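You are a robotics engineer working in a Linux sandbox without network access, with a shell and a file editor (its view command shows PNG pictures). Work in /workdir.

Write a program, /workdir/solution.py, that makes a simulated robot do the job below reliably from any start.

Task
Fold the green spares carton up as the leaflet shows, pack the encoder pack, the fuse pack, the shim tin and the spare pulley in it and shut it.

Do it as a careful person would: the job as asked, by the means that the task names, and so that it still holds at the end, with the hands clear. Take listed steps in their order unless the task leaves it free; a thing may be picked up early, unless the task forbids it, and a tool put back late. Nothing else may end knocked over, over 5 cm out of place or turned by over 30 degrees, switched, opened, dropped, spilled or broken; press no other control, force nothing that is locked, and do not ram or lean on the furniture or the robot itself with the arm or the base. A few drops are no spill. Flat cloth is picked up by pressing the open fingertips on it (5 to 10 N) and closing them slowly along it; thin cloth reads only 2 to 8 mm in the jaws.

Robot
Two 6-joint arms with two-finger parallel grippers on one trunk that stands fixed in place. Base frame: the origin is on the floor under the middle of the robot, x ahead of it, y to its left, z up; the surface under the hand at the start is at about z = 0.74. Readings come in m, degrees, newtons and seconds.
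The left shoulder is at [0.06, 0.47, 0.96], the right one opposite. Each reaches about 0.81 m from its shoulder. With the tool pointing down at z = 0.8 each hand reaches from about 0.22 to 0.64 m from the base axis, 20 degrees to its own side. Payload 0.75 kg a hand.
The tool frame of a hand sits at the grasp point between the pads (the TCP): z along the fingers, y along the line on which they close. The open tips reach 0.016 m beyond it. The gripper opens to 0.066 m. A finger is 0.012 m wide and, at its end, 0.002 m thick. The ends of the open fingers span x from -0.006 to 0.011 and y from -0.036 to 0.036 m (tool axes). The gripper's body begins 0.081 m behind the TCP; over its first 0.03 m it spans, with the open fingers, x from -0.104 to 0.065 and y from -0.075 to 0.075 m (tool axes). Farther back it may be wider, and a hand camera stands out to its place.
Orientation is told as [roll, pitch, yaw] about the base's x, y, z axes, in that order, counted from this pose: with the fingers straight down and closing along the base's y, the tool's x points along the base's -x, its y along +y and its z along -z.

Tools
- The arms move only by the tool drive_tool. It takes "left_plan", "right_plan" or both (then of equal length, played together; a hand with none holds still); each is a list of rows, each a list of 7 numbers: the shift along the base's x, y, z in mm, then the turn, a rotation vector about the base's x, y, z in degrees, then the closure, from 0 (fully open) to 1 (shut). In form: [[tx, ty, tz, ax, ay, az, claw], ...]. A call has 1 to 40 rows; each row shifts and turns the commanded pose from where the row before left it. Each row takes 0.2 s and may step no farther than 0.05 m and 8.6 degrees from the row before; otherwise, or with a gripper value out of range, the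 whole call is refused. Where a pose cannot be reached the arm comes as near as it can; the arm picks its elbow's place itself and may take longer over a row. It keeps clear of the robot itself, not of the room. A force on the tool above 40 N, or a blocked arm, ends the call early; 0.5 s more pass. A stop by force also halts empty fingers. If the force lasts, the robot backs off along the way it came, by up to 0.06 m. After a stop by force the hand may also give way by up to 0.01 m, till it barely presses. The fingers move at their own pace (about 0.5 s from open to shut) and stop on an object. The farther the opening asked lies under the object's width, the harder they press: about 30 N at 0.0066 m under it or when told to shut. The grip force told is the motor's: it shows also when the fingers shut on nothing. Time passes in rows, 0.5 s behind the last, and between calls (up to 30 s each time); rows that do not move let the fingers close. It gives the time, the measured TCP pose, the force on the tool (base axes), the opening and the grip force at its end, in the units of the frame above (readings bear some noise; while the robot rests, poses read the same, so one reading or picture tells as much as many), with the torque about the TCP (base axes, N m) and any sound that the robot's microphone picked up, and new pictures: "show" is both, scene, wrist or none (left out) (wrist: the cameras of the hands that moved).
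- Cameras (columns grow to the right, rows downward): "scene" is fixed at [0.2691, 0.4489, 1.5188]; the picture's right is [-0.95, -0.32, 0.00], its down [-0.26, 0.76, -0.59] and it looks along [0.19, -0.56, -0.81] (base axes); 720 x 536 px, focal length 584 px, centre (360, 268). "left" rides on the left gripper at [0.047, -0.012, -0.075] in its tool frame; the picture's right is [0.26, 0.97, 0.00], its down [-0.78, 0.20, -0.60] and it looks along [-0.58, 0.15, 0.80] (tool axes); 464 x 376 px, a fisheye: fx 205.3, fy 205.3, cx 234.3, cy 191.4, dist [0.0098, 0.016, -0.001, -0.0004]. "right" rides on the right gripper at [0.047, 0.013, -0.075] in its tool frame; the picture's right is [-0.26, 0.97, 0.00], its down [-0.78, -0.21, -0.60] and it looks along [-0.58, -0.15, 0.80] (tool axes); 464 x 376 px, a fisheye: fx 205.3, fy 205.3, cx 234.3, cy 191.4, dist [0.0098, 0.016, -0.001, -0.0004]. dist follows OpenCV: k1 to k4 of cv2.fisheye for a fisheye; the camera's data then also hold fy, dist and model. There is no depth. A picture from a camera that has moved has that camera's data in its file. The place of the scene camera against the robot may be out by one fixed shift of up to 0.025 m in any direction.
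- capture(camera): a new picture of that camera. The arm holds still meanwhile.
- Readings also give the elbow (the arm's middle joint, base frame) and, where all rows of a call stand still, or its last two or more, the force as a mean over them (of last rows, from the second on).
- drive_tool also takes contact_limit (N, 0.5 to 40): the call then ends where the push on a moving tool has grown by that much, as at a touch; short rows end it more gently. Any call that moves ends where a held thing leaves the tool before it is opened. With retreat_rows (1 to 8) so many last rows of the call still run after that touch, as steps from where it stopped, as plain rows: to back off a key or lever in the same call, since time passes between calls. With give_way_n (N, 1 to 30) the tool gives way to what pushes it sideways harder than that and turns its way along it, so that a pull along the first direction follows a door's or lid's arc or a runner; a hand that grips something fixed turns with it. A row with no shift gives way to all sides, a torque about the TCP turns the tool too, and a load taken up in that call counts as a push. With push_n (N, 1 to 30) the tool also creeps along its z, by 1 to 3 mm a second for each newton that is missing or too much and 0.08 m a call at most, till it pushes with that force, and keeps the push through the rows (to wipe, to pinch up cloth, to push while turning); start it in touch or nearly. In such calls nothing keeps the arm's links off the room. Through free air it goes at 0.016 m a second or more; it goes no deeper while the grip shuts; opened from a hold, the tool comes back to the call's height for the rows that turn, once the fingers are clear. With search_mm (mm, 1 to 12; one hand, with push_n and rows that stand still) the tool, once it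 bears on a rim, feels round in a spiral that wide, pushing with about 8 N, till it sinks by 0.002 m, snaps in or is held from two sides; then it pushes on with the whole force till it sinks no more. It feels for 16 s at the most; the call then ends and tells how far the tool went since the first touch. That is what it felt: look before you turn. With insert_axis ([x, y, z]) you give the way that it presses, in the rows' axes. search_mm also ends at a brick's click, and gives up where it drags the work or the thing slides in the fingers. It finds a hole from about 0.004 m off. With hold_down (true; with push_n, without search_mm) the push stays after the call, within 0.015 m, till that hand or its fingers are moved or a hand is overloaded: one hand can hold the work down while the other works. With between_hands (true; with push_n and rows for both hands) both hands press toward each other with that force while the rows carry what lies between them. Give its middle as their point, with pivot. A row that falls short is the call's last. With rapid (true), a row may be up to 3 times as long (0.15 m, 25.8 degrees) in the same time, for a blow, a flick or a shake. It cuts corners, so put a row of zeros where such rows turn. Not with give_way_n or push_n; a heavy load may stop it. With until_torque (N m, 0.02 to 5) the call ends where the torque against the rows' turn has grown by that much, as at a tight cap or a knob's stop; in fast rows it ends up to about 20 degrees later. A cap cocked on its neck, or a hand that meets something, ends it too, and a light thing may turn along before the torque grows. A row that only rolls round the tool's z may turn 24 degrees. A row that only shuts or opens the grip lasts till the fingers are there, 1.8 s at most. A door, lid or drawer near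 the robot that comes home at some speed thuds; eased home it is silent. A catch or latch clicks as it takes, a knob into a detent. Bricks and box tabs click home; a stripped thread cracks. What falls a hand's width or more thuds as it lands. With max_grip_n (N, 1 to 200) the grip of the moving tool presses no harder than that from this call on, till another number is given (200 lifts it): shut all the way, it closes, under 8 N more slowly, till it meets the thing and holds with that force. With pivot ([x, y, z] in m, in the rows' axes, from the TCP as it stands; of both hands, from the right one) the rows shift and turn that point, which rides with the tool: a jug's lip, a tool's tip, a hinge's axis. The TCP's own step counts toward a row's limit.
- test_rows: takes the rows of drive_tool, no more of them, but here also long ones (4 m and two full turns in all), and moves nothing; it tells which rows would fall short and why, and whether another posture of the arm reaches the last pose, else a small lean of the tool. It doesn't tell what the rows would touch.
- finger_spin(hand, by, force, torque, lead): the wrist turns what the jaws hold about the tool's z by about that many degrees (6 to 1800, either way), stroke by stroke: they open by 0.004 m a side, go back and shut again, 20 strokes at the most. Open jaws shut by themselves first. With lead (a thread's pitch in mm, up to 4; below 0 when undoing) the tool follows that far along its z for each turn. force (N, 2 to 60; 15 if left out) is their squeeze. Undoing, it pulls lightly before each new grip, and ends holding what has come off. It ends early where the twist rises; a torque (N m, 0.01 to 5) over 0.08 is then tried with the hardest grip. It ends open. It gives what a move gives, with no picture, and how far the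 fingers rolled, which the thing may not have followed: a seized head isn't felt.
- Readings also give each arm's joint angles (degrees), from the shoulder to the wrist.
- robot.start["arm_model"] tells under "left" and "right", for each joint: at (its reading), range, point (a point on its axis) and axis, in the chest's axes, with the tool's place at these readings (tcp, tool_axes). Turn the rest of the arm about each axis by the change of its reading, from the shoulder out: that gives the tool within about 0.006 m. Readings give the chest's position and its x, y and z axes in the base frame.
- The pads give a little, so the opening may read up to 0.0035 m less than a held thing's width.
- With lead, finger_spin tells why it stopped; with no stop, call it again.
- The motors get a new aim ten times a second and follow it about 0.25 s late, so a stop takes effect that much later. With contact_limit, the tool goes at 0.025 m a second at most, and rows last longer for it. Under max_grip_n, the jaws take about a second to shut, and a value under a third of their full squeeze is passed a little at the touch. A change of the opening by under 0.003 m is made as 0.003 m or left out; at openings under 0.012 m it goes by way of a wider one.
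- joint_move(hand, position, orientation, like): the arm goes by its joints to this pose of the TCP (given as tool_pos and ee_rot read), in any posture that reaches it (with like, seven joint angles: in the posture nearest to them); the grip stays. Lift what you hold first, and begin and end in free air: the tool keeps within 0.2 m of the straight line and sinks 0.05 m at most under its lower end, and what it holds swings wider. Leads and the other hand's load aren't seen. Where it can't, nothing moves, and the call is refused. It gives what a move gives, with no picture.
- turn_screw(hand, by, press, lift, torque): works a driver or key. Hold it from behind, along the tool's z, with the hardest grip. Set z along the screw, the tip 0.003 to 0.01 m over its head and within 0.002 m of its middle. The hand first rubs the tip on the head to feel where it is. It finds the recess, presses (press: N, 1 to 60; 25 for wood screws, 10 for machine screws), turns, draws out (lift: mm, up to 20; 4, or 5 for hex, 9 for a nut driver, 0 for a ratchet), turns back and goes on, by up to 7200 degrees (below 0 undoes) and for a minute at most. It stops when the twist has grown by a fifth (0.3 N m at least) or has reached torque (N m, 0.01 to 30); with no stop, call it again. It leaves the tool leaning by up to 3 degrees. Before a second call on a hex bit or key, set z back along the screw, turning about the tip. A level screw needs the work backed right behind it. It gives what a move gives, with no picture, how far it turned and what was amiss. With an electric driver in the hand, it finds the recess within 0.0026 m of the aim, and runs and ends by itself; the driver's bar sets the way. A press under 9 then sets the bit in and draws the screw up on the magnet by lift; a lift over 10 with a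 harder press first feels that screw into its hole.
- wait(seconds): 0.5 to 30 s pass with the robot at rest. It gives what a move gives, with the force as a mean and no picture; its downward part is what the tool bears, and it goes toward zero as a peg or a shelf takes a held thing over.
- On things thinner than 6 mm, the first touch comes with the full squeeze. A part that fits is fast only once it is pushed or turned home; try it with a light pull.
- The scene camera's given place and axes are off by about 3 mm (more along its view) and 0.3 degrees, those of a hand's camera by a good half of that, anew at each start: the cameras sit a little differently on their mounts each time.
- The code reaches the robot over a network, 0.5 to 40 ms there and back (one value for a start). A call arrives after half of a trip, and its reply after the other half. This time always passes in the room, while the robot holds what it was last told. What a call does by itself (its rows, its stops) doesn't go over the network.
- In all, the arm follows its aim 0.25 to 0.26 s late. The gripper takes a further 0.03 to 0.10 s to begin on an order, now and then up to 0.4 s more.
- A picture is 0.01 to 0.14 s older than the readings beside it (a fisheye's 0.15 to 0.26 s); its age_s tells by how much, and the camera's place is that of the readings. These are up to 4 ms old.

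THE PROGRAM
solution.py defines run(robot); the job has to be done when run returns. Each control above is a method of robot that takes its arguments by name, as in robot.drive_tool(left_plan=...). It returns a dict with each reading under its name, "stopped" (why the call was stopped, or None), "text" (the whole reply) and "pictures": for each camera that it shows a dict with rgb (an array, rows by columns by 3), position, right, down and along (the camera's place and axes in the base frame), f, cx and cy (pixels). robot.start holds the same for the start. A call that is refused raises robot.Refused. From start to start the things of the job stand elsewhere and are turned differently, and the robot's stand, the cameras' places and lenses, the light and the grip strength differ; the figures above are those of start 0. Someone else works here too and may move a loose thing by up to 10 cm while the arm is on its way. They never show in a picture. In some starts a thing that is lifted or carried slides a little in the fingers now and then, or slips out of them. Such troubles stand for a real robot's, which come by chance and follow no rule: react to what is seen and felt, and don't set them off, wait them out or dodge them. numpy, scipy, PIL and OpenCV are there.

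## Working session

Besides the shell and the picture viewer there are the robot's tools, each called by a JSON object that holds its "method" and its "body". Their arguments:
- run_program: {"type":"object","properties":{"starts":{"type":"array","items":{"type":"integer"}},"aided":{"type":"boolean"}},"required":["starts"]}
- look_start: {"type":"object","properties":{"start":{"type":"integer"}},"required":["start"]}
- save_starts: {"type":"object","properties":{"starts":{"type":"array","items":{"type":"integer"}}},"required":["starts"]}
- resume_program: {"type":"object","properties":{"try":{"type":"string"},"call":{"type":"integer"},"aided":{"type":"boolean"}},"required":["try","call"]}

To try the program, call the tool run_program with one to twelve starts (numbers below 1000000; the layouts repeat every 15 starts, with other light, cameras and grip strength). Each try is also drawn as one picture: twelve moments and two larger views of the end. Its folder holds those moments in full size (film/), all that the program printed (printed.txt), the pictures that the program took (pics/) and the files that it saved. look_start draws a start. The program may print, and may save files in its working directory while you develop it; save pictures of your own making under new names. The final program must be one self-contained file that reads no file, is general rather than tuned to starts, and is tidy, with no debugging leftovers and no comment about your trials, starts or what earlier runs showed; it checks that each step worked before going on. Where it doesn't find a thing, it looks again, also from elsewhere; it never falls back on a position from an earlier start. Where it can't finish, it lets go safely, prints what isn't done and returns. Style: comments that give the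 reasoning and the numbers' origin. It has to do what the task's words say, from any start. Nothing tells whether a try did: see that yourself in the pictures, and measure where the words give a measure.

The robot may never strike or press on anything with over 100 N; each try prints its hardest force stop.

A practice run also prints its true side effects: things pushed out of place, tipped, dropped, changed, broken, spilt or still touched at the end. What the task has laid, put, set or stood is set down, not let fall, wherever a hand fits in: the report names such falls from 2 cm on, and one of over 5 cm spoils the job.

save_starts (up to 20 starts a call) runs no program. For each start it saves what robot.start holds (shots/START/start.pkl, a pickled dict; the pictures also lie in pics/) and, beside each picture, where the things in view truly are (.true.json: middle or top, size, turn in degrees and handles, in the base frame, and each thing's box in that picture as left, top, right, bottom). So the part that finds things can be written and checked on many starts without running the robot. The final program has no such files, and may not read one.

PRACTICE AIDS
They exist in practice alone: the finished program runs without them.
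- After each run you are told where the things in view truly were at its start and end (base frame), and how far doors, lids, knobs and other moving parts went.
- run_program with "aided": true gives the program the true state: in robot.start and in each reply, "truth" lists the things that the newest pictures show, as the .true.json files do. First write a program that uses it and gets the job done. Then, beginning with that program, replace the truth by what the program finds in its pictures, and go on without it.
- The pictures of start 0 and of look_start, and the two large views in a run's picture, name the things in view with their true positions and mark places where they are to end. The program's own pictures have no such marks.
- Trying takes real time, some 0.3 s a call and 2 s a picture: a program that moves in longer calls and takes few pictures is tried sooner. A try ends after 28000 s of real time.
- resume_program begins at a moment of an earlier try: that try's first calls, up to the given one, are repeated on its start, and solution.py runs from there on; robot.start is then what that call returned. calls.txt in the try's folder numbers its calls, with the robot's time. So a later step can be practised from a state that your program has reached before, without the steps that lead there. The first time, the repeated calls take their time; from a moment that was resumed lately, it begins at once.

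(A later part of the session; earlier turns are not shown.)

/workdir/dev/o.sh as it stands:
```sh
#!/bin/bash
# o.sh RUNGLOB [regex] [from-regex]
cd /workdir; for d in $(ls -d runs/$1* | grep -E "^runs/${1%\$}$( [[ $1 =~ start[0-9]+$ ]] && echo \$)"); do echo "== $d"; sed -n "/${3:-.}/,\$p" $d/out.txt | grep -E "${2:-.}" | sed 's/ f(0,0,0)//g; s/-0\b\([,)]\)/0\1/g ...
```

{"method": "run_program", "body": {"starts": [0,1,6,12,13,4], "aided": true}}

```text
start 0: the program ran to its end; ended at 562 s after 321 calls; force stops 0; side effects: kit box is still touched; kit box back is still touched; picture: runs/062_start0/film.png
truly, at the start (base frame, m): green spares carton middle [0.386, 0.016, 0.741], turned -96.0 degrees; encoder pack middle [0.357, 0.216, 0.749], turned 75.0 degrees; green spares carton inside top [0.388, 0.015, 0.743], turned -96.0 degrees; fuse pack middle [0.584, -0.201, 0.749], turned 51.0 degrees; shim tin middle [0.363, -0.15, 0.749], turned -88.0 degrees; spare pulley middle [0.477, 0.218, 0.748], turned 172.0 degrees; green spares carton right side middle [0.375, -0.097, 0.741], turned to 0.0 degrees (shut 90.0, open 0.0); green spares carton right back ear middle [0.457, -0.105, 0.741], turned to 0.0 degrees (shut 90.0, open 0.0); green spares carton right front ear middle [0.29, -0.088, 0.741], turned to -0.0 degrees (shut 90.0, open 0.0); green spares carton back wall middle [0.469, 0.007, 0.741], turned to -0.0 degrees (shut 90.0, open 0.0); green spares carton right lid wing middle [0.539, -0.104, 0.741], turned to 0.0 degrees (shut 90.0, open 0.0); green spares carton front wall middle [0.304, 0.024, 0.741], turned to -0.0 degrees (shut 90.0, open 0.0); green spares carton left front ear middle [0.313, 0.137,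 0.741], turned to -0.0 degrees (shut 90.0, open 0.0); green spares carton wall top middle [0.279, 0.027, 0.741], turned to -0.0 degrees (shut 90.0, open 0.0); green spares carton lid middle [0.547, -0.001, 0.741], turned to -0.0 degrees (shut 90.0, open 0.0); green spares carton left side middle [0.398, 0.128, 0.741], turned to 0.0 degrees (shut 90.0, open 0.0)
truly, at the end (base frame, m): green spares carton middle [0.35, -0.014, 0.741], turned -98.0 degrees; encoder pack middle [0.55, 0.269, 0.749], turned -3.0 degrees; green spares carton inside top [0.351, -0.015, 0.743], turned -98.0 degrees; fuse pack middle [0.392, -0.251, 0.749], turned -3.0 degrees; shim tin middle [0.295, -0.251, 0.749], turned -89.0 degrees; spare pulley middle [0.563, 0.36, 0.748], turned 172.0 degrees; green spares carton back wall middle [0.432, -0.026, 0.741], turned to -0.0 degrees (shut 90.0, open 0.0); green spares carton left back ear middle [0.44, 0.085, 0.76], turned to -41.9 degrees (shut 90.0, open 0.0); green spares carton left side middle [0.362, 0.079, 0.763], turned to 81.8 degrees (shut 90.0, open 0.0); green spares carton lid middle [0.509, -0.036, 0.742], turned to 0.1 degrees (shut 90.0, open 0.0); green spares carton left lid wing middle [0.526, 0.065, 0.742], turned to 1.3 degrees (shut 90.0, open 0.0); green spares carton left front ear middle [0.298, 0.061, 0.767], turned to 83.9 degrees (shut 90.0, open 0.0); green spares carton right side middle [0.337, -0.107, 0.763], turned to 85.1 degrees (shut 90.0, open 0.0); green spares carton right back ear middle [0.409, -0.134, 0.761], turned to -44.2 degrees (shut 90.0, open 0.0); green spares carton front wall middle [0.267, -0.003, 0.742], turned to 0.1 degrees (shut 90.0, open 0.0); green spares carton right front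 ear middle [0.276, -0.072, 0.765], turned to 76.6 degrees (shut 90.0, open 0.0)
truly, parts that move: green spares carton right side turns from 90 (shut) to 0 (open) degrees: 0 at the start, 0 to 160.3 on the way, 85.1 at the end; green spares carton right back ear turns from 90 (shut) to 0 (open) degrees: 0 at the start, -77.6 to 0 on the way, -44.2 at the end; green spares carton right front ear turns from 90 (shut) to 0 (open) degrees: -0 at the start, -77.6 to 136.6 on the way, 76.6 at the end; green spares carton back wall turns from 90 (shut) to 0 (open) degrees: -0 at the start, -0.2 to 11.7 on the way, -0 at the end; green spares carton right lid wing turns from 90 (shut) to 0 (open) degrees: 0 at the start, 0 to 0.6 on the way, 0.6 at the end; green spares carton front wall turns from 90 (shut) to 0 (open) degrees: -0 at the start, -0 to 1.7 on the way, 0.1 at the end; green spares carton left front ear turns from 90 (shut) to 0 (open) degrees: -0 at the start, -78.6 to 144.1 on the way, 83.9 at the end; green spares carton wall top turns from 90 (shut) to 0 (open) degrees: -0 at the start, -0 to -0 on the way, -0 at the end

start 1: the program ran to its end; ended at 580 s after 328 calls; force stops 0; side effects: kit box is still touched; kit box back is still touched; picture: runs/062_start1/film.png
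truly, at the start (base frame, m): green spares carton middle [0.362, 0.058, 0.741], turned -95.0 degrees; encoder pack middle [0.614, 0.195, 0.749], turned 67.0 degrees; green spares carton inside top [0.363, 0.057, 0.743], turned -95.0 degrees; fuse pack middle [0.483, -0.164, 0.749], turned -27.0 degrees; shim tin middle [0.281, -0.13, 0.749], turned 125.0 degrees; spare pulley middle [0.265, 0.32, 0.748], turned 142.0 degrees; green spares carton right side middle [0.352, -0.055, 0.741], turned to 0.0 degrees (shut 90.0, open 0.0); green spares carton right front ear middle [0.267, -0.048, 0.741], turned to -0.0 degrees (shut 90.0, open 0.0); green spares carton right back ear middle [0.435, -0.062, 0.741], turned to 0.0 degrees (shut 90.0, open 0.0); green spares carton left side middle [0.371, 0.17, 0.741], turned to 0.0 degrees (shut 90.0, open 0.0); green spares carton front wall middle [0.279, 0.064, 0.741], turned to -0.0 degrees (shut 90.0, open 0.0); green spares carton back wall middle [0.445, 0.051, 0.741], turned to -0.0 degrees (shut 90.0, open 0.0); green spares carton left front ear middle [0.286, 0.177, 0.741], turned to -0.0 degrees (shut 90.0, open 0.0); green spares carton wall top middle [0.254, 0.066, 0.741], turned to -0.0 degrees (shut 90.0, open 0.0); green spares carton right lid wing middle [0.517, -0.058, 0.741], turned to 0.0 degrees (shut 90.0, open 0.0); green spares carton left back ear middle [0.453, 0.163, 0.741], turned to 0.0 degrees (shut 90.0, open 0.0)
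truly, at the end (base frame, m): green spares carton middle [0.365, -0.015, 0.741], turned -91.0 degrees; encoder pack middle [0.613, 0.251, 0.749], turned -2.0 degrees; green spares carton inside top [0.366, -0.015, 0.743], turned -91.0 degrees; fuse pack middle [0.386, -0.249, 0.749], turned 0.0 degrees; shim tin middle [0.278, -0.251, 0.749], turned 125.0 degrees; spare pulley middle [0.265, 0.32, 0.748], turned 142.0 degrees; green spares carton back wall middle [0.448, -0.017, 0.741], turned to -0.0 degrees (shut 90.0, open 0.0); green spares carton left back ear middle [0.442, 0.094, 0.76], turned to -44.1 degrees (shut 90.0, open 0.0); green spares carton left side middle [0.366, 0.079, 0.763], turned to 82.5 degrees (shut 90.0, open 0.0); green spares carton lid middle [0.526, -0.018, 0.742], turned to 0.1 degrees (shut 90.0, open 0.0); green spares carton left front ear middle [0.303, 0.054, 0.766], turned to 81.0 degrees (shut 90.0, open 0.0); green spares carton left lid wing middle [0.53, 0.084, 0.742], turned to 1.3 degrees (shut 90.0, open 0.0); green spares carton right side middle [0.363, -0.109, 0.763], turned to 82.7 degrees (shut 90.0, open 0.0); green spares carton right back ear middle [0.439, -0.126, 0.761], turned to -40.1 degrees (shut 90.0, open 0.0); green spares carton front wall middle [0.281, -0.014, 0.742], turned to 0.1 degrees (shut 90.0, open 0.0); green spares carton right front ear middle [0.3, -0.082, 0.766], turned to 79.3 degrees (shut 90.0, open 0.0)
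truly, parts that move: green spares carton right side turns from 90 (shut) to 0 (open) degrees: 0 at the start, 0 to 160.5 on the way, 82.7 at the end; green spares carton right front ear turns from 90 (shut) to 0 (open) degrees: -0 at the start, -78.1 to 137.1 on the way, 79.3 at the end; green spares carton right back ear turns from 90 (shut) to 0 (open) degrees: 0 at the start, -78.1 to 0 on the way, -40.1 at the end; green spares carton left side turns from 90 (shut) to 0 (open) degrees: 0 at the start, 0 to 160.5 on the way, 82.5 at the end; green spares carton front wall turns from 90 (shut) to 0 (open) degrees: -0 at the start, -0 to 2 on the way, 0.1 at the end; green spares carton back wall turns from 90 (shut) to 0 (open) degrees: -0 at the start, -0.2 to 11.4 on the way, -0 at the end; green spares carton left front ear turns from 90 (shut) to 0 (open) degrees: -0 at the start, -78.3 to 139.4 on the way, 81 at the end; green spares carton wall top turns from 90 (shut) to 0 (open) degrees: -0 at the start, -0 to 0.1 on the way, 0.1 at the end

start 6: the program ran to its end; ended at 973 s after 555 calls; force stops 0; side effects: none; picture: runs/062_start6/film.png
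truly, at the start (base frame, m): green spares carton middle [0.389, 0.121, 0.741], turned -88.0 degrees; encoder pack middle [0.413, 0.32, 0.749], turned -14.0 degrees; green spares carton inside top [0.391, 0.121, 0.743], turned -88.0 degrees; fuse pack middle [0.472, -0.077, 0.749], turned 106.0 degrees; shim tin middle [0.308, -0.143, 0.749], turned 119.0 degrees; spare pulley middle [0.489, 0.302, 0.748], turned 88.0 degrees; green spares carton right front ear middle [0.307, 0.005, 0.741], turned to -0.0 degrees (shut 90.0, open 0.0); green spares carton right side middle [0.392, 0.008, 0.741], turned to 0.0 degrees (shut 90.0, open 0.0); green spares carton wall top middle [0.281, 0.117, 0.741], turned to -0.0 degrees (shut 90.0, open 0.0); green spares carton inner wall middle [0.256, 0.117, 0.741], turned to 0.0 degrees (shut 90.0, open 0.0); green spares carton front wall middle [0.306, 0.118, 0.741], turned to -0.0 degrees (shut 90.0, open 0.0); green spares carton right back ear middle [0.475, 0.01, 0.741], turned to 0.0 degrees (shut 90.0, open 0.0); green spares carton left front ear middle [0.3, 0.231, 0.741], turned to -0.0 degrees (shut 90.0, open 0.0); green spares carton left side middle [0.386, 0.234, 0.741], turned to 0.0 degrees (shut 90.0, open 0.0); green spares carton back wall middle [0.472, 0.123, 0.741], turned to -0.0 degrees (shut 90.0, open 0.0); scrap tray middle [0.505, -0.22, 0.754], turned -90.0 degrees
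truly, at the end (base frame, m): green spares carton middle [0.388, -0.121, 0.741], turned 4.0 degrees; encoder pack middle [0.413, 0.32, 0.749], turned -14.0 degrees; green spares carton inside top [0.387, -0.119, 0.743], turned 4.0 degrees; fuse pack middle [0.385, -0.234, 0.749], turned -178.0 degrees; shim tin middle [0.283, -0.234, 0.749], turned 118.0 degrees; spare pulley middle [0.489, 0.302, 0.748], turned 88.0 degrees; green spares carton lid flap middle [0.374, 0.106, 0.791], turned to 20.8 degrees (shut 90.0, open 0.0); green spares carton wall top middle [0.391, -0.179, 0.785], turned to 85.0 degrees (shut 90.0, open 0.0); green spares carton lid middle [0.378, 0.037, 0.766], turned to -0.0 degrees (shut 90.0, open 0.0); green spares carton front wall middle [0.391, -0.182, 0.763], turned to 89.3 degrees (shut 90.0, open 0.0); green spares carton inner wall middle [0.391, -0.175, 0.764], turned to 94.0 degrees (shut 90.0, open 0.0); green spares carton right lid wing middle [0.461, 0.041, 0.782], turned to 101.8 degrees (shut 90.0, open 0.0); green spares carton left front ear middle [0.327, -0.183, 0.762], turned to 89.6 degrees (shut 90.0, open 0.0); green spares carton left lid wing middle [0.293, 0.031, 0.782], turned to 97.3 degrees (shut 90.0, open 0.0); green spares carton left side middle [0.297, -0.126, 0.763], turned to 91.7 degrees (shut 90.0, open 0.0); green wheel middle [0.455, -0.38, 0.901], turned -90.0 degrees
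truly, parts that move: green spares carton right front ear turns from 90 (shut) to 0 (open) degrees: -0 at the start, -75.4 to 140.3 on the way, 89.6 at the end; green spares carton right side turns from 90 (shut) to 0 (open) degrees: 0 at the start, 0 to 159.6 on the way, 91.7 at the end; green spares carton wall top turns from 90 (shut) to 0 (open) degrees: -0 at the start, -0 to 98.4 on the way, 85 at the end; green spares carton inner wall turns from 90 (shut) to 0 (open) degrees: 0 at the start, 0 to 109.6 on the way, 94 at the end; green spares carton front wall turns from 90 (shut) to 0 (open) degrees: -0 at the start, -0 to 90.8 on the way, 89.3 at the end; green spares carton right back ear turns from 90 (shut) to 0 (open) degrees: 0 at the start, -75.3 to 162.8 on the way, 87.5 at the end; green spares carton left front ear turns from 90 (shut) to 0 (open) degrees: -0 at the start, -78.7 to 137.7 on the way, 89.6 at the end; green spares carton left side turns from 90 (shut) to 0 (open) degrees: 0 at the start, 0 to 160.7 on the way, 91.7 at the end

start 12: the program ran to its end; ended at 226 s after 146 calls; force stops 0; side effects: kit box left side is still touched; picture: runs/062_start12/film.png
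truly, at the start (base frame, m): green spares carton middle [0.402, 0.104, 0.741], turned -69.0 degrees; encoder pack middle [0.38, 0.312, 0.749], turned -115.0 degrees; green spares carton inside top [0.404, 0.105, 0.743], turned -69.0 degrees; fuse pack middle [0.536, -0.042, 0.749], turned -166.0 degrees; shim tin middle [0.34, -0.104, 0.749], turned 12.0 degrees; spare pulley middle [0.304, 0.338, 0.748], turned -174.0 degrees; green spares carton right front ear middle [0.363, -0.032, 0.741], turned to -0.0 degrees (shut 90.0, open 0.0); green spares carton inner wall middle [0.279, 0.057, 0.741], turned to -0.0 degrees (shut 90.0, open 0.0); green spares carton wall top middle [0.302, 0.066, 0.741], turned to -0.0 degrees (shut 90.0, open 0.0); green spares carton front wall middle [0.325, 0.074, 0.741], turned to -0.0 degrees (shut 90.0, open 0.0); green spares carton right side middle [0.443, -0.001, 0.741], turned to 0.0 degrees (shut 90.0, open 0.0); green spares carton left front ear middle [0.282, 0.179, 0.741], turned to -0.0 degrees (shut 90.0, open 0.0); green spares carton left side middle [0.362, 0.21, 0.741], turned to 0.0 degrees (shut 90.0, open 0.0); green spares carton left back ear middle [0.439, 0.239, 0.741], turned to 0.0 degrees (shut 90.0, open 0.0); green spares carton right back ear middle [0.52, 0.029, 0.741], turned to 0.0 degrees (shut 90.0, open 0.0); green spares carton back wall middle [0.48, 0.134, 0.741], turned to -0.0 degrees (shut 90.0, open 0.0)
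truly, at the end (base frame, m): green spares carton middle [0.411, 0.039, 0.746], turned -87.0 degrees; encoder pack middle [0.38, 0.312, 0.749], turned -115.0 degrees; green spares carton inside top [0.413, 0.04, 0.748], turned -87.0 degrees; fuse pack middle [0.444, -0.222, 0.749], turned 178.0 degrees; shim tin middle [0.339, -0.221, 0.749], turned 12.0 degrees; spare pulley middle [0.304, 0.338, 0.748], turned -174.0 degrees; green spares carton left side middle [0.405, 0.152, 0.741], turned to 3.1 degrees (shut 90.0, open 0.0); green spares carton left back ear middle [0.488, 0.156, 0.742], turned to 0.1 degrees (shut 90.0, open 0.0); green spares carton left front ear middle [0.32, 0.148, 0.742], turned to 0.3 degrees (shut 90.0, open 0.0); green spares carton right side middle [0.416, -0.073, 0.753], turned to 1.0 degrees (shut 90.0, open 0.0); green spares carton back wall middle [0.494, 0.044, 0.747], turned to 0.5 degrees (shut 90.0, open 0.0); green spares carton front wall middle [0.328, 0.035, 0.747], turned to 0.8 degrees (shut 90.0, open 0.0); green spares carton right front ear middle [0.331, -0.077, 0.753], turned to 0.4 degrees (shut 90.0, open 0.0); green spares carton wall top middle [0.303, 0.034, 0.747], turned to -0.1 degrees (shut 90.0, open 0.0); green spares carton right back ear middle [0.499, -0.069, 0.753], turned to -0.1 degrees (shut 90.0, open 0.0); green spares carton left lid wing middle [0.57, 0.15, 0.742], turned to 1.4 degrees (shut 90.0, open 0.0)
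truly, parts that move: green spares carton right front ear turns from 90 (shut) to 0 (open) degrees: -0 at the start, -0.3 to 0.5 on the way, 0.4 at the end; green spares carton inner wall turns from 90 (shut) to 0 (open) degrees: -0 at the start, -0 to -0 on the way, -0 at the end; green spares carton wall top turns from 90 (shut) to 0 (open) degrees: -0 at the start, -0.1 to -0 on the way, -0.1 at the end; green spares carton front wall turns from 90 (shut) to 0 (open) degrees: -0 at the start, -0 to 0.9 on the way, 0.8 at the end; green spares carton right side turns from 90 (shut) to 0 (open) degrees: 0 at the start, 0 to 1.1 on the way, 1 at the end; green spares carton left front ear turns from 90 (shut) to 0 (open) degrees: -0 at the start, -0 to 0.3 on the way, 0.3 at the end; green spares carton left side turns from 90 (shut) to 0 (open) degrees: 0 at the start, 0 to 5.3 on the way, 3.1 at the end; green spares carton left back ear turns from 90 (shut) to 0 (open) degrees: 0 at the start, 0 to 0.1 on the way, 0.1 at the end

start 13: the program ran to its end; ended at 906 s after 533 calls; force stops 1, the hardest at 40 N; side effects: kit encoder was dropped, not set down; encoder pack was let fall 5 cm into its place; picture: runs/062_start13/film.png
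truly, at the start (base frame, m): green spares carton middle [0.401, -0.005, 0.741], turned -90.0 degrees; encoder pack middle [0.282, 0.165, 0.749], turned -58.0 degrees; green spares carton inside top [0.403, -0.005, 0.743], turned -90.0 degrees; fuse pack middle [0.343, -0.231, 0.749], turned -85.0 degrees; shim tin middle [0.512, -0.162, 0.749], turned 178.0 degrees; spare pulley middle [0.508, 0.212, 0.748], turned -80.0 degrees; green spares carton left front ear middle [0.315, 0.108, 0.741], turned to -0.0 degrees (shut 90.0, open 0.0); green spares carton left side middle [0.4, 0.109, 0.741], turned to 0.0 degrees (shut 90.0, open 0.0); green spares carton front wall middle [0.318, -0.005, 0.741], turned to -0.0 degrees (shut 90.0, open 0.0); green spares carton wall top middle [0.293, -0.005, 0.741], turned to -0.0 degrees (shut 90.0, open 0.0); green spares carton inner wall middle [0.269, -0.005, 0.741], turned to 0.0 degrees (shut 90.0, open 0.0); green spares carton left back ear middle [0.483, 0.109, 0.741], turned to 0.0 degrees (shut 90.0, open 0.0); green spares carton right front ear middle [0.316, -0.118, 0.741], turned to -0.0 degrees (shut 90.0, open 0.0); green spares carton right side middle [0.402, -0.118, 0.741], turned to 0.0 degrees (shut 90.0, open 0.0); yellow tray middle [0.405, 0.32, 0.752], turned -180.0 degrees; green spares carton back wall middle [0.484, -0.004, 0.741], turned to -0.0 degrees (shut 90.0, open 0.0)
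truly, at the end (base frame, m): green spares carton middle [0.346, -0.002, 0.741], turned -91.0 degrees; encoder pack middle [0.354, 0.067, 0.752], turned 0.0 degrees; green spares carton inside top [0.348, -0.002, 0.743], turned -91.0 degrees; fuse pack middle [0.347, -0.248, 0.749], turned 1.0 degrees; shim tin middle [0.377, -0.328, 0.749], turned 178.0 degrees; spare pulley middle [0.542, 0.251, 0.748], turned -80.0 degrees; green spares carton right lid wing middle [0.469, -0.089, 0.824], turned to 97.7 degrees (shut 90.0, open 0.0); green spares carton left lid wing middle [0.471, 0.081, 0.825], turned to 96.5 degrees (shut 90.0, open 0.0); green spares carton right side middle [0.345, -0.093, 0.763], turned to 91.6 degrees (shut 90.0, open 0.0); green spares carton left side middle [0.347, 0.089, 0.763], turned to 91.7 degrees (shut 90.0, open 0.0); green spares carton right back ear middle [0.401, -0.07, 0.762], turned to 95.9 degrees (shut 90.0, open 0.0); green spares carton left back ear middle [0.406, 0.063, 0.762], turned to 88.0 degrees (shut 90.0, open 0.0); green spares carton lid flap middle [0.511, -0.004, 0.867], turned to 70.9 degrees (shut 90.0, open 0.0); yellow tray middle [0.405, 0.32, 0.752], turned -180.0 degrees; green spares carton lid middle [0.479, -0.004, 0.812], turned to 0.2 degrees (shut 90.0, open 0.0); green spares carton wall top middle [0.288, -0.002, 0.785], turned to 84.9 degrees (shut 90.0, open 0.0)
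truly, parts that move: green spares carton left front ear turns from 90 (shut) to 0 (open) degrees: -0 at the start, -78.2 to 141.2 on the way, 89.6 at the end; green spares carton left side turns from 90 (shut) to 0 (open) degrees: 0 at the start, 0 to 160.5 on the way, 91.7 at the end; green spares carton front wall turns from 90 (shut) to 0 (open) degrees: -0 at the start, -0 to 90.7 on the way, 89.3 at the end; green spares carton wall top turns from 90 (shut) to 0 (open) degrees: -0 at the start, -0 to 98.5 on the way, 84.9 at the end; green spares carton inner wall turns from 90 (shut) to 0 (open) degrees: 0 at the start, 0 to 109.9 on the way, 94.1 at the end; green spares carton left back ear turns from 90 (shut) to 0 (open) degrees: 0 at the start, -78.1 to 158.6 on the way, 88 at the end; green spares carton right front ear turns from 90 (shut) to 0 (open) degrees: -0 at the start, -78.9 to 141.5 on the way, 89.6 at the end; green spares carton right side turns from 90 (shut) to 0 (open) degrees: 0 at the start, 0 to 160.8 on the way, 91.6 at the end

start 4: the program ran to its end; ended at 932 s after 541 calls; force stops 1, the hardest at 40 N; side effects: rol scrap was pushed out of place; picture: runs/062_start4/film.png
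truly, at the start (base frame, m): green spares carton middle [0.369, 0.091, 0.741], turned -120.0 degrees; encoder pack middle [0.635, 0.189, 0.749], turned -83.0 degrees; green spares carton inside top [0.37, 0.091, 0.743], turned -120.0 degrees; fuse pack middle [0.323, -0.188, 0.749], turned 45.0 degrees; shim tin middle [0.294, -0.06, 0.749], turned 4.0 degrees; spare pulley middle [0.293, 0.294, 0.748], turned -43.0 degrees; green spares carton right back ear middle [0.383, -0.048, 0.741], turned to 0.0 degrees (shut 90.0, open 0.0); green spares carton left side middle [0.426, 0.189, 0.741], turned to 0.0 degrees (shut 90.0, open 0.0); green spares carton left front ear middle [0.352, 0.232, 0.741], turned to -0.0 degrees (shut 90.0, open 0.0); green spares carton right side middle [0.312, -0.006, 0.741], turned to 0.0 degrees (shut 90.0, open 0.0); green spares carton right lid wing middle [0.459, -0.08, 0.741], turned to 0.0 degrees (shut 90.0, open 0.0); green spares carton left back ear middle [0.497, 0.147, 0.741], turned to 0.0 degrees (shut 90.0, open 0.0); green spares carton back wall middle [0.441, 0.05, 0.741], turned to -0.0 degrees (shut 90.0, open 0.0); green spares carton right front ear middle [0.238, 0.037, 0.741], turned to -0.0 degrees (shut 90.0, open 0.0); yellow tray middle [0.405, 0.42, 0.752], turned -180.0 degrees; green spares carton front wall middle [0.297, 0.133, 0.741], turned to -0.0 degrees (shut 90.0, open 0.0)
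truly, at the end (base frame, m): green spares carton middle [0.344, 0.019, 0.741], turned -75.0 degrees; encoder pack middle [0.619, 0.262, 0.749], turned -83.0 degrees; green spares carton inside top [0.346, 0.02, 0.743], turned -75.0 degrees; fuse pack middle [0.323, -0.238, 0.749], turned 0.0 degrees; shim tin middle [0.348, -0.32, 0.749], turned 4.0 degrees; spare pulley middle [0.293, 0.294, 0.748], turned -43.0 degrees; green spares carton right lid wing middle [0.527, -0.039, 0.761], turned to 0.1 degrees (shut 90.0, open 0.0); green spares carton lid middle [0.499, 0.06, 0.76], turned to -0.0 degrees (shut 90.0, open 0.0); green spares carton right back ear middle [0.417, -0.031, 0.762], turned to 92.0 degrees (shut 90.0, open 0.0); green spares carton back wall middle [0.424, 0.04, 0.746], turned to 10.9 degrees (shut 90.0, open 0.0); green spares carton lid flap middle [0.568, 0.078, 0.774], turned to 0.1 degrees (shut 90.0, open 0.0); scrap tray middle [0.532, -0.115, 0.754], turned -75.0 degrees; green spares carton right side middle [0.367, -0.069, 0.763], turned to 91.7 degrees (shut 90.0, open 0.0); green spares carton left lid wing middle [0.477, 0.143, 0.776], turned to 94.3 degrees (shut 90.0, open 0.0); green spares carton left back ear middle [0.384, 0.098, 0.762], turned to 88.2 degrees (shut 90.0, open 0.0); green spares carton left side middle [0.321, 0.107, 0.763], turned to 91.6 degrees (shut 90.0, open 0.0)
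truly, parts that move: green spares carton right back ear turns from 90 (shut) to 0 (open) degrees: 0 at the start, -77.1 to 163.8 on the way, 92 at the end; green spares carton left side turns from 90 (shut) to 0 (open) degrees: 0 at the start, 0 to 160.6 on the way, 91.6 at the end; green spares carton left front ear turns from 90 (shut) to 0 (open) degrees: -0 at the start, -78.4 to 136.1 on the way, 89.6 at the end; green spares carton right side turns from 90 (shut) to 0 (open) degrees: 0 at the start, 0 to 160.2 on the way, 91.7 at the end; green spares carton right lid wing turns from 90 (shut) to 0 (open) degrees: 0 at the start, 0 to 2.2 on the way, 0.1 at the end; green spares carton left back ear turns from 90 (shut) to 0 (open) degrees: 0 at the start, -78.4 to 162.5 on the way, 88.2 at the end; green spares carton back wall turns from 90 (shut) to 0 (open) degrees: -0 at the start, -0.3 to 13.5 on the way, 10.9 at the end; green spares carton right front ear turns from 90 (shut) to 0 (open) degrees: -0 at the start, -77.2 to 139.9 on the way, 89.6 at the end
```

```bash
cd /workdir; W=210 dev/o.sh 062 "Again|FAIL|CRASH|END|place|STOP"
```

```text
== runs/062_start0
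place [385.   0.   0.] 200.0 {'enc': '(549,277,0)', 'spa': '(559,370,0)', 'fus': '(408,-252,178)', 'shi': '(311,-259,0)'}
Again Trying to fold the front wall up: the front wall stands at 0 degrees only raise_front_wall:1463 check_fold:1300
Again Trying to fold the front wall up: the front wall stands at -1 degrees only raise_front_wall:1463 check_fold:1300
Again Trying to fold the front wall up: the front wall stands at -1 degrees only raise_front_wall:1463 check_fold:1300
Again Trying to fold the front wall up: the front wall stands at -1 degrees only raise_front_wall:1463 check_fold:1300
FAIL gave up: fold the front wall up 2094
END t=562 calls=321 pics=56 real=504 cpu=23 from 17:53:05
== runs/062_start1
place [385.   0.   0.] 200.0 {'enc': '(615,257,174)', 'fus': '(393,-248,2)', 'spa': '(265,322,0)', 'shi': '(284,-252,0)'}
Again Trying to fold the right front ear in: the right arm cannot reach fold_front_ear:1427 sweep_ear:1408 _servo:2065
Again Trying to fold the front wall up: the front wall stands at 0 degrees only raise_front_wall:1463 check_fold:1300
Again Trying to fold the front wall up: the front wall stands at 0 degrees only raise_front_wall:1463 check_fold:1300
Again Trying to fold the front wall up: the front wall stands at 0 degrees only raise_front_wall:1463 check_fold:1300
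Again Trying to fold the front wall up: the front wall stands at -1 degrees only raise_front_wall:1463 check_fold:1300
FAIL gave up: fold the front wall up 2094
END t=580 calls=328 pics=57 real=523 cpu=25 from 17:53:05
== runs/062_start12
place [411.  30.   0.] 266.0 {'enc': '(380,321,68)', 'spa': '(302,343,0)', 'shi': '(363,-218,0)', 'fus': '(471,-214,2)'}
Again Trying to fold the right side up: the fingertip has lost the edge of the blank fold_side:1367 prise_up:1351
Again Trying to fold the right side up: the fingertip has lost the edge of the blank fold_side:1367 prise_up:1351
Again Trying to fold the right side up: the fingertip has lost the edge of the blank fold_side:1367 prise_up:1351
Again Trying to fold the right side up: the fingertip has lost the edge of the blank fold_side:1367 prise_up:1351
FAIL gave up: fold the right side up 2094
END t=226 calls=146 pics=32 real=201 cpu=12 from 17:53:15
== runs/062_start13
place [385.   0.   0.] 200.0 {'enc': '(271,253,2)', 'spa': '(539,252,0)', 'fus': '(346,-252,2)', 'shi': '(377,-334,0)'}
[425] roll_inner_wall:1511 R(-44,56,7) e(0.0,0.0,0.0) F(-1,3,0) w37/2 L(65,-18,7) e(0.0,0.0,0.0) F(3,2,0) w66/0 STOP stopped in row 1 (right hand): the held thing left the tool; the commanded pose is now the me
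[804] set_down:1142 L(-16,92,95) e(0.0,0.0,0.0) F(1,1,-1) w43/0 STOP stopped in row 8 (left hand): the force on the tool passed its limit at 40 N (the readings are from after the stop); the commanded pose is no
Again Trying to pack the encoder pack: stopped in row 8 (left hand): the force on the tool passed its limit at 40 N (the readings are from after the stop); the commanded pose is now the measured one pack:1760 p
Again Trying to pack the encoder pack: the encoder pack is not where it was seen pack:1760 put_in:1769 pick_up:1111
Again Trying to pack the encoder pack: the encoder pack is not where it was seen pack:1760 put_in:1769 pick_up:1111
Again Trying to pack the encoder pack: the encoder pack is not where it was seen pack:1760 put_in:1769 pick_up:1111
FAIL gave up: pack the encoder pack 2094
END t=906 calls=533 pics=107 real=852 cpu=38 from 17:53:05
== runs/062_start4
place [385.  10.   0.] 200.0 {'enc': '(621,248,94)', 'shi': '(332,-330,0)', 'spa': '(296,294,0)', 'fus': '(310,-243,178)'}
Again Trying to fold the right front ear in: the right arm cannot reach fold_front_ear:1427 sweep_ear:1408 _servo:2065
[415] raise_front_wall:1448 R(-135,87,3) e(0.0,0.0,0.0) F(1,-4,-1) w66/0 STOP stopped in row 4 (right hand): the force on the tool passed its limit at 40 N (the readings are from after the stop); the commanded 
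Again Trying to fold the front wall up: stopped in row 4 (right hand): the force on the tool passed its limit at 40 N (the readings are from after the stop); the commanded pose is now the measured one raise_fro
[522] roll_inner_wall:1511 R(-42,54,8) e(0.0,0.0,0.0) F(-1,1,0) w34/3 L(61,-26,7) e(0.0,0.0,0.0) F(-3,-1,2) w66/0 STOP stopped in row 1 (right hand): the held thing left the tool; the commanded pose is now the 
Again Trying to fold the right wing: the right wing stands at -1 degrees only fold_wing:1688 check_fold:1300
Again Trying to fold the right wing: the right wing stands at -1 degrees only fold_wing:1688 check_fold:1300
Again Trying to fold the right wing: the right wing stands at -1 degrees only fold_wing:1688 check_fold:1300
Again Trying to fold the right wing: the right wing stands at -1 degrees only fold_wing:1688 check_fold:1300
FAIL gave up: fold the right wing 2094
END t=932 calls=541 pics=79 real=880 cpu=34 from 17:53:05
== runs/062_start6
place [385.  20.   0.] 200.0 {'enc': '(413,324,168)', 'fus': '(388,-234,4)', 'shi': '(285,-236,0)', 'spa': '(488,306,0)'}
Again Trying to fold the right side up: the right side has not stayed up fold_side:1390
[446] roll_inner_wall:1511 R(-44,56,6) e(0.0,0.0,0.0) F(1,-1,1) w35/2 L(64,-29,7) e(0.0,0.0,0.0) F(-2,-3,3) w66/0 STOP stopped in row 1 (right hand): the held thing left the tool; the commanded pose is now the 
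Again Trying to fold the left wing: the left wing stands at 46 degrees only fold_wing:1688 check_fold:1300
Again Trying to fold the tuck: the tuck stands at 7 degrees only fold_tuck:1703 check_fold:1300
Again Trying to fold the tuck: the carton does not look as expected fold_tuck:1700 pin_lid:1654 approach:941
Again Trying to fold the tuck: the tuck stands at 34 degrees only fold_tuck:1703 check_fold:1300
Again Trying to fold the tuck: the tuck stands at 29 degrees only fold_tuck:1703 check_fold:1300
FAIL gave up: fold the tuck 2094
END t=972 calls=555 pics=85 real=897 cpu=36 from 17:53:14
```

```bash
cd /workdir; W=210 dev/o.sh 062_start0 "." "MARK ear2" | head -24; cat dev/rl.py | head -40
```

```text
== runs/062_start0
MARK ear2 call 185 t 330.9
[333] let_go:1238 L(17,-42,12) e(0.6,0.7,-2.7) F(6,5,-6) w66/0 
[334] let_go:1239 L(18,-50,87) e(1.6,2.9,-3.3) F(7,6,-6) w66/0 
[338] work_from:1253 R(17,201,149) e(0.4,1.9,-0.5) F(5,-3,-3) w66/0 L(-1,-201,149) e(-1.8,0.4,-0.9) F(6,4,-3) w66/0 
[340] raise_front_wall:1443 L(-38,-101,61) e(-3.2,-4.3,-2.2) F(-5,-6,2) w33/0 
   >> #28 raise_front_wall:1443 l m0.81 fix(0.0,-0.4,2.1,-0.5,-0.2,0.0) true (368,-2,-4) est (5.8,1.6,2.3)  ls=82 rs=85 lfe=84 rfe=77 lbe=-45 rbe=-44
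[342] raise_front_wall:1444 R(-138,101,24) e(1.6,0.7,-2.1) F(1,0,3) w66/0 !!NEAR {'r-platform': -3}
   >> #29 raise_front_wall:1444 r m0.93 fix(11.1,-12.2,2.3,-1.3,1.5,-2.8) true (368,-2,-4) est (5.5,2.4,1.8)  ls=82 rs=85 lfe=84 rfe=77 lbe=-45 rbe=-44
[344] raise_front_wall:1445 R(-141,100,9) e(-0.8,1.6,-2.7) F(-2,5,4) w66/0 L(-32,-95,56) e(2.7,0.6,2.8) F(1,1,3) w33/0 !!NEAR {'r-platform': -11}
[345] raise_front_wall:1445 R(-140,97,12) e(0.3,-0.5,0.3) F(1,1,-5) w66/0 L(-34,-96,53) e(0.5,-0.3,-0.3) F(-3,-3,1) w33/0 !!NEAR {'r-platform': -11}
[348] raise_front_wall:1446 L(-37,-91,25) e(-1.9,2.8,-0.0) F(-1,-1,3) w2/19 
[349] raise_front_wall:1447 L(-32,-93,51) e(-1.5,0.6,-1.6) F(0,1,-6) w2/18 
[350] raise_front_wall:1448 R(-141,95,6) e(-0.6,23.4,2.3) F(-2,4,4) w66/0 right hand out of reach, : row 2 (row 2: the arm would meet the robot's body; short by 0.005 m and 0.0 degrees) !!NEAR {'r-platform': -1
[352] raise_front_wall:1449 L(-34,-93,26) e(1.2,1.0,-1.0) F(2,2,3) w33/0 
[354] raise_front_wall:1450 L(-34,-97,80) e(0.5,1.4,-1.2) F(0,1,-6) w33/0 
[357] hold:1228 L(59,-23,37) e(-1.0,2.0,2.2) F(-5,-5,3) w66/0 
[358] hold:1229 L(62,-24,37) e(1.5,1.2,1.7) F(0,0,3) w66/0 
[359] press_down:1204 L(62,-25,13) e(1.5,0.3,1.5) F(-6,-5,3) w66/0 
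[360] press_down:1205 L(62,-25,5) e(1.9,-0.2,2.3) f(0,0,-6) F(-8,-9,17) w66/0 
[362] press_down:1209 L(62,-25,5) e(0.0,0.1,0.1) f(0,0,-15) F(-4,-1,16) w66/0 
   >> #30 raise_front_wall:1452 r m0.93 fix(6.2,-4.1,1.4,-1.0,1.7,-2.7) true (371,-5,-4) est (0.9,11.4,1.5)  ls=82 rs=85 lfe=84 rfe=77 lbe=-45 rbe=-44
[364] raise_front_wall:1458 R(-101,95,58) e(9.3,22.9,6.6) f(3,0,2) F(0,0,-6) w66/0 !!NEAR {'r-platform': -12}
[365] raise_front_wall:1459 R(-83,97,61) e(10.5,24.9,2.7) f(3,0,1) F(-4,5,2) w66/0 L(64,-20,5) e(0.0,0.1,-0.0) f(-2,0,-15) F(8,4,15) w66/0 
# re-run a logged look: rl.py RUN idx [unsure expr] [angles expr]  -> /tmp/m.png with the model drawn
import sys,pickle,glob,time
src=''.join(open(f).read() for f in sorted(glob.glob('/workdir/src/[a-c]_*.py'))); exec(src)
np.set_printoptions(precision=1,suppress=True,linewidth=200)
def relook(run,i,unsure=None,angles={}):
    p=pickle.load(open(glob.glob(f'/workdir/runs/{run}*')[0]+'/log.pkl','rb'))[i]
    v=View(p['pic'],p['tcp'],p['mount'],p['guess'],(4,4,3,2,2,1.5)); c=Carton(*p['carton']); c.angles.update(angles)
    moved,un=p.get('args',(True,())); un=un if unsure is None else unsure; t=time.time()
    f=locate(c,v,(6,6,3) if moved else (1,1,.5),un); tr=p.get('true')
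    if f is None: sh=c.copy(); search(sh,[v],(108,108,30)); f=locate(sh,v,(20,20,6),un); print('searched')
    print(run,i,f'm{v.match:.2f} {time.time()-t:.1f}s',v.fix,f and f.pose-(tr[0] if tr else 0),f and {n:(round(f.angles[n]),tr and round(tr[1][n])) for n in un})
    im=p['pic']['rgb'].copy(); im=cv2.resize((255*(im/255)**.75).astype('u1'),None,fx=1.5,fy=1.5); d=cv2.resize(draw(f or c,v)*255,None,fx=1.5,fy=1.5)>127
    for q in visible_edges(f or c,v).pixel: cv2.circle(im,(int(q[0]*1.5+.75),int(q[1]*1.5+.75)),2,(255,255,0),-1)
    im[cv2.morphologyEx(d.astype('u1'),cv2.MORPH_GRADIENT,np.ones((2,2),'u1'))>0]=(255,0,255); return im
def show(ims,cols=2):
    ims=ims+[0*ims[0]]*(-len(ims)%cols); cv2.imwrite('/tmp/m.png',np.vstack([np.hstack(ims[i:i+cols]) for i in range(0,len(ims),cols)])[...,::-1])
if __name__=='__main__':
    show([eval('relook('+a+')') for a in sys.argv[1:]])
```

```bash
cd /workdir; W=200 dev/o.sh 062_start12 "." "MARK out" | head -26; W=200 dev/o.sh 062_start0 "prise_up|fold_side" "MARK out" | head -14
```

```text
== runs/062_start12
MARK out call 68 t 97.6
[101] work_from:1253 R(-7,202,150) e(0.2,0.7,0.5) F(7,-5,-2) w66/0 L(7,-201,150) e(1.2,-2.0,0.3) F(9,3,-2) w66/0 
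[105] hold:1224 L(1,-105,35) e(0.9,-0.8,-0.1) F(-5,-3,3) w66/0 
   >> #14 hold:1224 l m0.90 fix(1.8,-0.2,2.9,-0.8,-2.1,-2.0) true (406,31,1) est (6.3,1.4,1.3)  
[106] hold:1229 L(0,-102,34) e(0.4,0.4,-0.3) F(-2,-3,3) w66/0 
[107] press_down:1204 L(0,-104,14) e(0.3,-0.1,2.4) F(-5,-4,4) w66/0 
[108] press_down:1205 L(0,-105,6) e(-0.1,-1.3,2.9) f(0,0,-6) F(-6,-5,13) w66/0 
[110] press_down:1209 L(0,-105,6) e(-0.0,-0.1,0.1) f(0,0,-14) F(7,6,11) w66/0 
[111] prise_up:1331 R(0,146,22) e(-0.0,0.3,0.1) F(-6,3,3) w66/0 
   >> #15 prise_up:1331 r m0.85 fix(8.5,2.0,1.1,0.8,0.4,4.1) true (407,31,1) est (7.1,0.2,1.7)  
[114] prise_up:1333 R(-1,145,22) e(-1.1,-1.3,-0.1) F(-7,7,1) w66/0 
   >> #16 prise_up:1333 r m0.91 fix(9.4,-4.6,2.0,-1.3,1.5,3.2) true (407,31,1) est (7.0,0.6,1.7)  
[115] prise_up:1335 R(0,143,6) e(0.4,-0.7,-1.0) F(-7,7,2) w66/0 
[116] prise_up:1336 R(2,140,2) e(2.3,2.1,3.2) f(0,0,-1) F(-10,10,8) w66/0 
[117] prise_up:1348 R(1,133,2) e(0.9,-1.9,2.2) f(1,-9,-3) F(-9,18,8) w66/0 
[122] prise_up:1349 R(-18,89,110) e(-17.6,-20.2,1.6) f(1,-8,-3) F(-10,9,0) w66/0 
Again Trying to fold the right side up: the fingertip has lost the edge of the blank fold_side:1367 prise_up:1351
[123] clear_hands:1912 R(-17,87,111) e(0.3,-1.6,1.0) F(3,-4,-1) w66/0 L(-1,-109,6) e(-0.1,0.1,0.1) F(1,1,2) w66/0 
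[125] clear_hands:1919 R(-16,92,179) e(-0.2,0.0,-1.7) F(0,-2,-4) w66/0 
[128] clear_hands:1919 L(-1,-145,66) e(-0.6,-2.3,-2.1) F(6,5,-5) w66/0 
[132] survey:1006 L(348,192,240) e(-1.7,2.1,-0.4) F(-6,4,-3) w66/0 R(345,-193,242) e(-5.4,-2.7,1.6) F(5,6,0) w66/0 
[136] work_from:1253 R(-13,206,152) e(0.3,-0.7,1.7) F(1,0,3) w66/0 L(6,-196,148) e(2.1,-3.3,-1.6) F(1,0,3) w66/0 
[140] hold:1224 L(0,-104,35) e(-0.5,0.4,0.2) F(-5,-4,4) w66/0 
   >> #19 hold:1224 l m0.91 fix(2.7,0.9,2.0,-0.6,-2.2,-1.6) true (406,34,1) est (8.1,1.8,1.4)  ls=5~-1 rs=0~6
[141] hold:1229 L(4,-107,33) e(0.9,-0.9,-0.4) F(-6,-3,3) w66/0 
== runs/062_start0
[126] prise_up:1331 R(-4,148,20) e(-3.6,1.5,-1.8) F(-5,3,3) w66/0 
   >> #14 prise_up:1331 r m0.84 fix(9.6,-4.2,2.8,0.1,0.6,-2.4) true (383,0,-3) est (0.0,4.0,2.8)  
[129] prise_up:1333 R(0,147,23) e(-0.5,1.5,0.7) F(-6,6,2) w66/0 
   >> #15 prise_up:1333 r m0.92 fix(2.3,5.0,4.8,2.9,0.4,-1.2) true (383,0,-3) est (0.4,3.5,2.9)  
[130] prise_up:1335 R(2,143,8) e(1.7,0.2,0.9) F(-1,3,3) w66/0 
[131] prise_up:1336 R(2,141,2) e(1.8,3.1,2.5) f(0,0,-1) F(-7,9,8) w66/1 
[132] prise_up:1348 R(1,134,1) e(0.6,-1.0,1.3) f(1,-9,-3) F(-5,13,7) w66/0 
[137] prise_up:1349 R(-2,104,111) e(-1.9,-4.3,2.6) f(1,-8,-3) F(1,2,-4) w66/0 
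[144] prise_up:1353 R(-1,149,52) e(-0.6,0.7,-0.3) F(6,-8,-4) w66/0 
[147] prise_up:1355 R(-1,147,11) e(-0.6,1.3,-1.0) F(-3,2,2) w66/0 
[151] prise_up:1356 R(0,72,141) e(-0.2,4.0,-3.5) f(0,-1,1) F(0,1,-5) w66/1 
[159] prise_up:1358 R(0,123,3) e(0.0,0.3,0.5) F(-6,5,9) w66/0 
[170] fold_side:1379 R(-1,80,32) e(-1.3,0.0,-0.5) f(0,-4,-1) F(-5,8,4) w66/0 
```

```bash
cd /workdir; for s in 0 1 4 6 13; do echo "-- $s"; W=400 dev/o.sh 062_start$s ">>|MARK" | grep -B1 MARK | grep -v "^--" | sed -E 's/.*true (\([^)]*\)) est (\([^)]*\)).*/\1/; s/MARK (\S+) call (\S+) t (\S+)/\1:\2/' | tr '\n' ' '; echo; done
```

```text
-- 0
== runs/062_start0 aside:53 (383,0,-3) out:72 (375,-4,-3) side1:115 (371,-3,-3) side2:142 (368,0,-4) ear1:163 (368,-2,-4) ear2:185 
-- 1
== runs/062_start1 aside:44 (385,8,-2) out:65 (381,8,-2) side1:107 (376,2,-2) side2:134 (373,4,-2) ear1:155 (376,1,-1) ear2:194 
-- 4
== runs/062_start4 aside:42 (390,18,-2) out:99 (386,14,-2) side1:141 (383,5,-2) side2:170 (377,9,-3) ear1:191 (392,8,1) ear2:230 (390,9,-2) front:279 (394,6,-1) locked:329 (395,5,-2) bear1:348 (395,6,-2) bear2:369 (349,5,-1) wing1:421 
-- 6
== runs/062_start6 aside:30 (390,28,1) out:50 (391,34,6) side1:120 (392,34,5) side2:147 (392,37,4) ear1:171 (392,37,4) ear2:193 (395,47,1) front:222 (396,46,2) locked:270 (396,45,2) bear1:290 (396,46,2) bear2:314 (347,23,-1) wing1:399 (346,24,-1) wing2:427 
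-- 13
== runs/062_start13 aside:51 (387,1,-1) out:70 (385,0,-1) side1:112 (380,-6,-1) side2:139 (377,-2,-1) ear1:161 (377,-2,-1) ear2:182 (379,-3,-2) front:212 (381,-4,-2) locked:259 (381,-5,-2) bear1:278 (381,-5,-2) bear2:300 (344,-12,-5) wing1:351 (343,-10,-5) wing2:377 (386,-112,89) tuck:409 (385,-109,89) back:426 
```

```bash
cd /workdir; W=200 dev/o.sh 062_start12 "prise_up:134|prise_up:1336|>>" "Again" | cut -c1-150 | head -20; ls runs/062_start12/film | head -20; cat dev/mont.py | head -20
```

```text
== runs/062_start12
   >> #19 hold:1224 l m0.91 fix(2.7,0.9,2.0,-0.6,-2.2,-1.6) true (406,34,1) est (8.1,1.8,1.4)  ls=5~-1 rs=0~6
   >> #20 prise_up:1331 r m0.81 fix(7.6,0.6,-5.5,2.4,0.2,3.8) true (406,33,1) est (9.3,1.9,1.4) tilt 2 
   >> #21 prise_up:1333 r m0.85 fix(8.5,-4.1,-2.5,0.9,2.3,2.7) true (406,33,1) est (9.3,2.2,1.5) tilt 2 
[151] prise_up:1336 R(1,141,-2) e(1.3,2.7,-0.7) f(0,0,-1) F(-8,9,2) w66/0 
[152] prise_up:1348 R(-2,133,-2) e(-1.6,-2.5,-2.1) f(1,-9,-3) F(-9,18,5) w66/0 
[156] prise_up:1349 R(-18,89,107) e(-18.0,-20.0,-1.1) f(1,-8,-3) F(-9,11,1) w66/0 
   >> #24 hold:1224 l m0.90 fix(3.0,0.8,2.1,-0.4,-2.3,-1.4) true (407,36,1) est (8.1,2.5,2.1)  ls=5~-1 rs=1~7
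   >> #25 prise_up:1331 r m0.81 fix(7.4,0.3,-6.0,2.4,0.2,3.6) true (407,36,1) est (8.6,1.0,1.5) tilt 2 
   >> #26 prise_up:1333 r m0.86 fix(8.8,-5.1,-3.6,0.8,2.0,2.4) true (407,36,1) est (8.4,1.3,1.6) tilt 2 
[186] prise_up:1336 R(0,140,-3) e(-0.4,1.4,-1.6) f(0,0,-1) F(-7,10,3) w66/0 
[187] prise_up:1348 R(-2,133,-2) e(-1.9,-2.3,-1.8) f(1,-9,-3) F(-6,15,2) w66/0 
[191] prise_up:1349 R(-19,88,107) e(-18.6,-20.6,-0.7) f(1,-8,-3) F(-8,11,-1) w66/0 
   >> #29 hold:1224 l m0.91 fix(2.7,0.9,1.9,-0.3,-2.4,-1.6) true (408,39,2) est (8.0,2.6,1.8)  ls=5~-1 rs=1~5
   >> #30 prise_up:1331 r m0.81 fix(6.5,-0.1,-7.8,2.6,0.3,3.2) true (410,38,2) est (6.5,0.5,1.2) tilt 2 
   >> #31 prise_up:1333 r m0.85 fix(7.0,-5.4,-5.1,0.8,1.8,2.2) true (410,38,2) est (6.5,0.7,1.2) tilt 2 
[220] prise_up:1336 R(0,141,-3) e(-0.4,2.6,-1.7) f(0,0,-1) F(-8,9,1) w66/0 
[222] prise_up:1348 R(-3,134,-3) e(-3.3,-1.5,-2.6) f(1,-9,-3) F(-6,16,4) w66/0 
[226] prise_up:1349 R(-20,88,107) e(-19.9,-21.2,-1.1) f(1,-8,-3) F(-10,12,-1) w66/0 
00_0s.png
01_20s.png
02_31s.png
03_49s.png
04_70s.png
05_88s.png
06_101s.png
07_122s.png
08_148s.png
09_177s.png
10_197s.png
11_226s.png
import sys,pickle,cv2,numpy as np,glob
# usage: mont.py run[_startN] idx,idx,...|all|cam [cols] [width] [gamma]
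def pics(pat):
    return pickle.load(open(sorted(glob.glob(f'/workdir/runs/{pat}' if '_' in pat else f'/workdir/runs/{pat}*'))[-1]+'/log.pkl','rb'))
if __name__=='__main__':
  cols=int(sys.argv[3]) if len(sys.argv)>3 else 3
  W=int(sys.argv[4]) if len(sys.argv)>4 else 464
  g=float(sys.argv[5]) if len(sys.argv)>5 else 0.7
  ims=[]
  for pat in sys.argv[1].split(','):
    L=pics(pat); a=sys.argv[2]
    idx=[i for i,e in enumerate(L) if a=='all' or e['cam']==a] if a[0].isalpha() else [int(x) for x in a.split(',')]
    for i in idx:
        e=L[i]; im=e['pic']['rgb']; im=(255*(im/255.)**g).astype('u1')
        if e['cam']=='scene' and e.get('truth'):
            c=[t for t in e['truth'] if t['name']=='green spares carton']
            if c:
                p=e['pic']; d=np.array(c[0]['centre'])+[0.03,0,0.03]-p['position']; z=d@p['along']
                x=d@p['right']/z*p['f']+p['cx']; y=d@p['down']/z*p['f']+p['cy']; h=0.2/z*p['f']
                im=cv2.warpAffine(im,np.array([[W/2/h,0,W/2-x*W/2/h],[0,W/2/h,W*.405-y*W/2/h]]),(W,int(W*.81)),flags=cv2.INTER_CUBIC)
```

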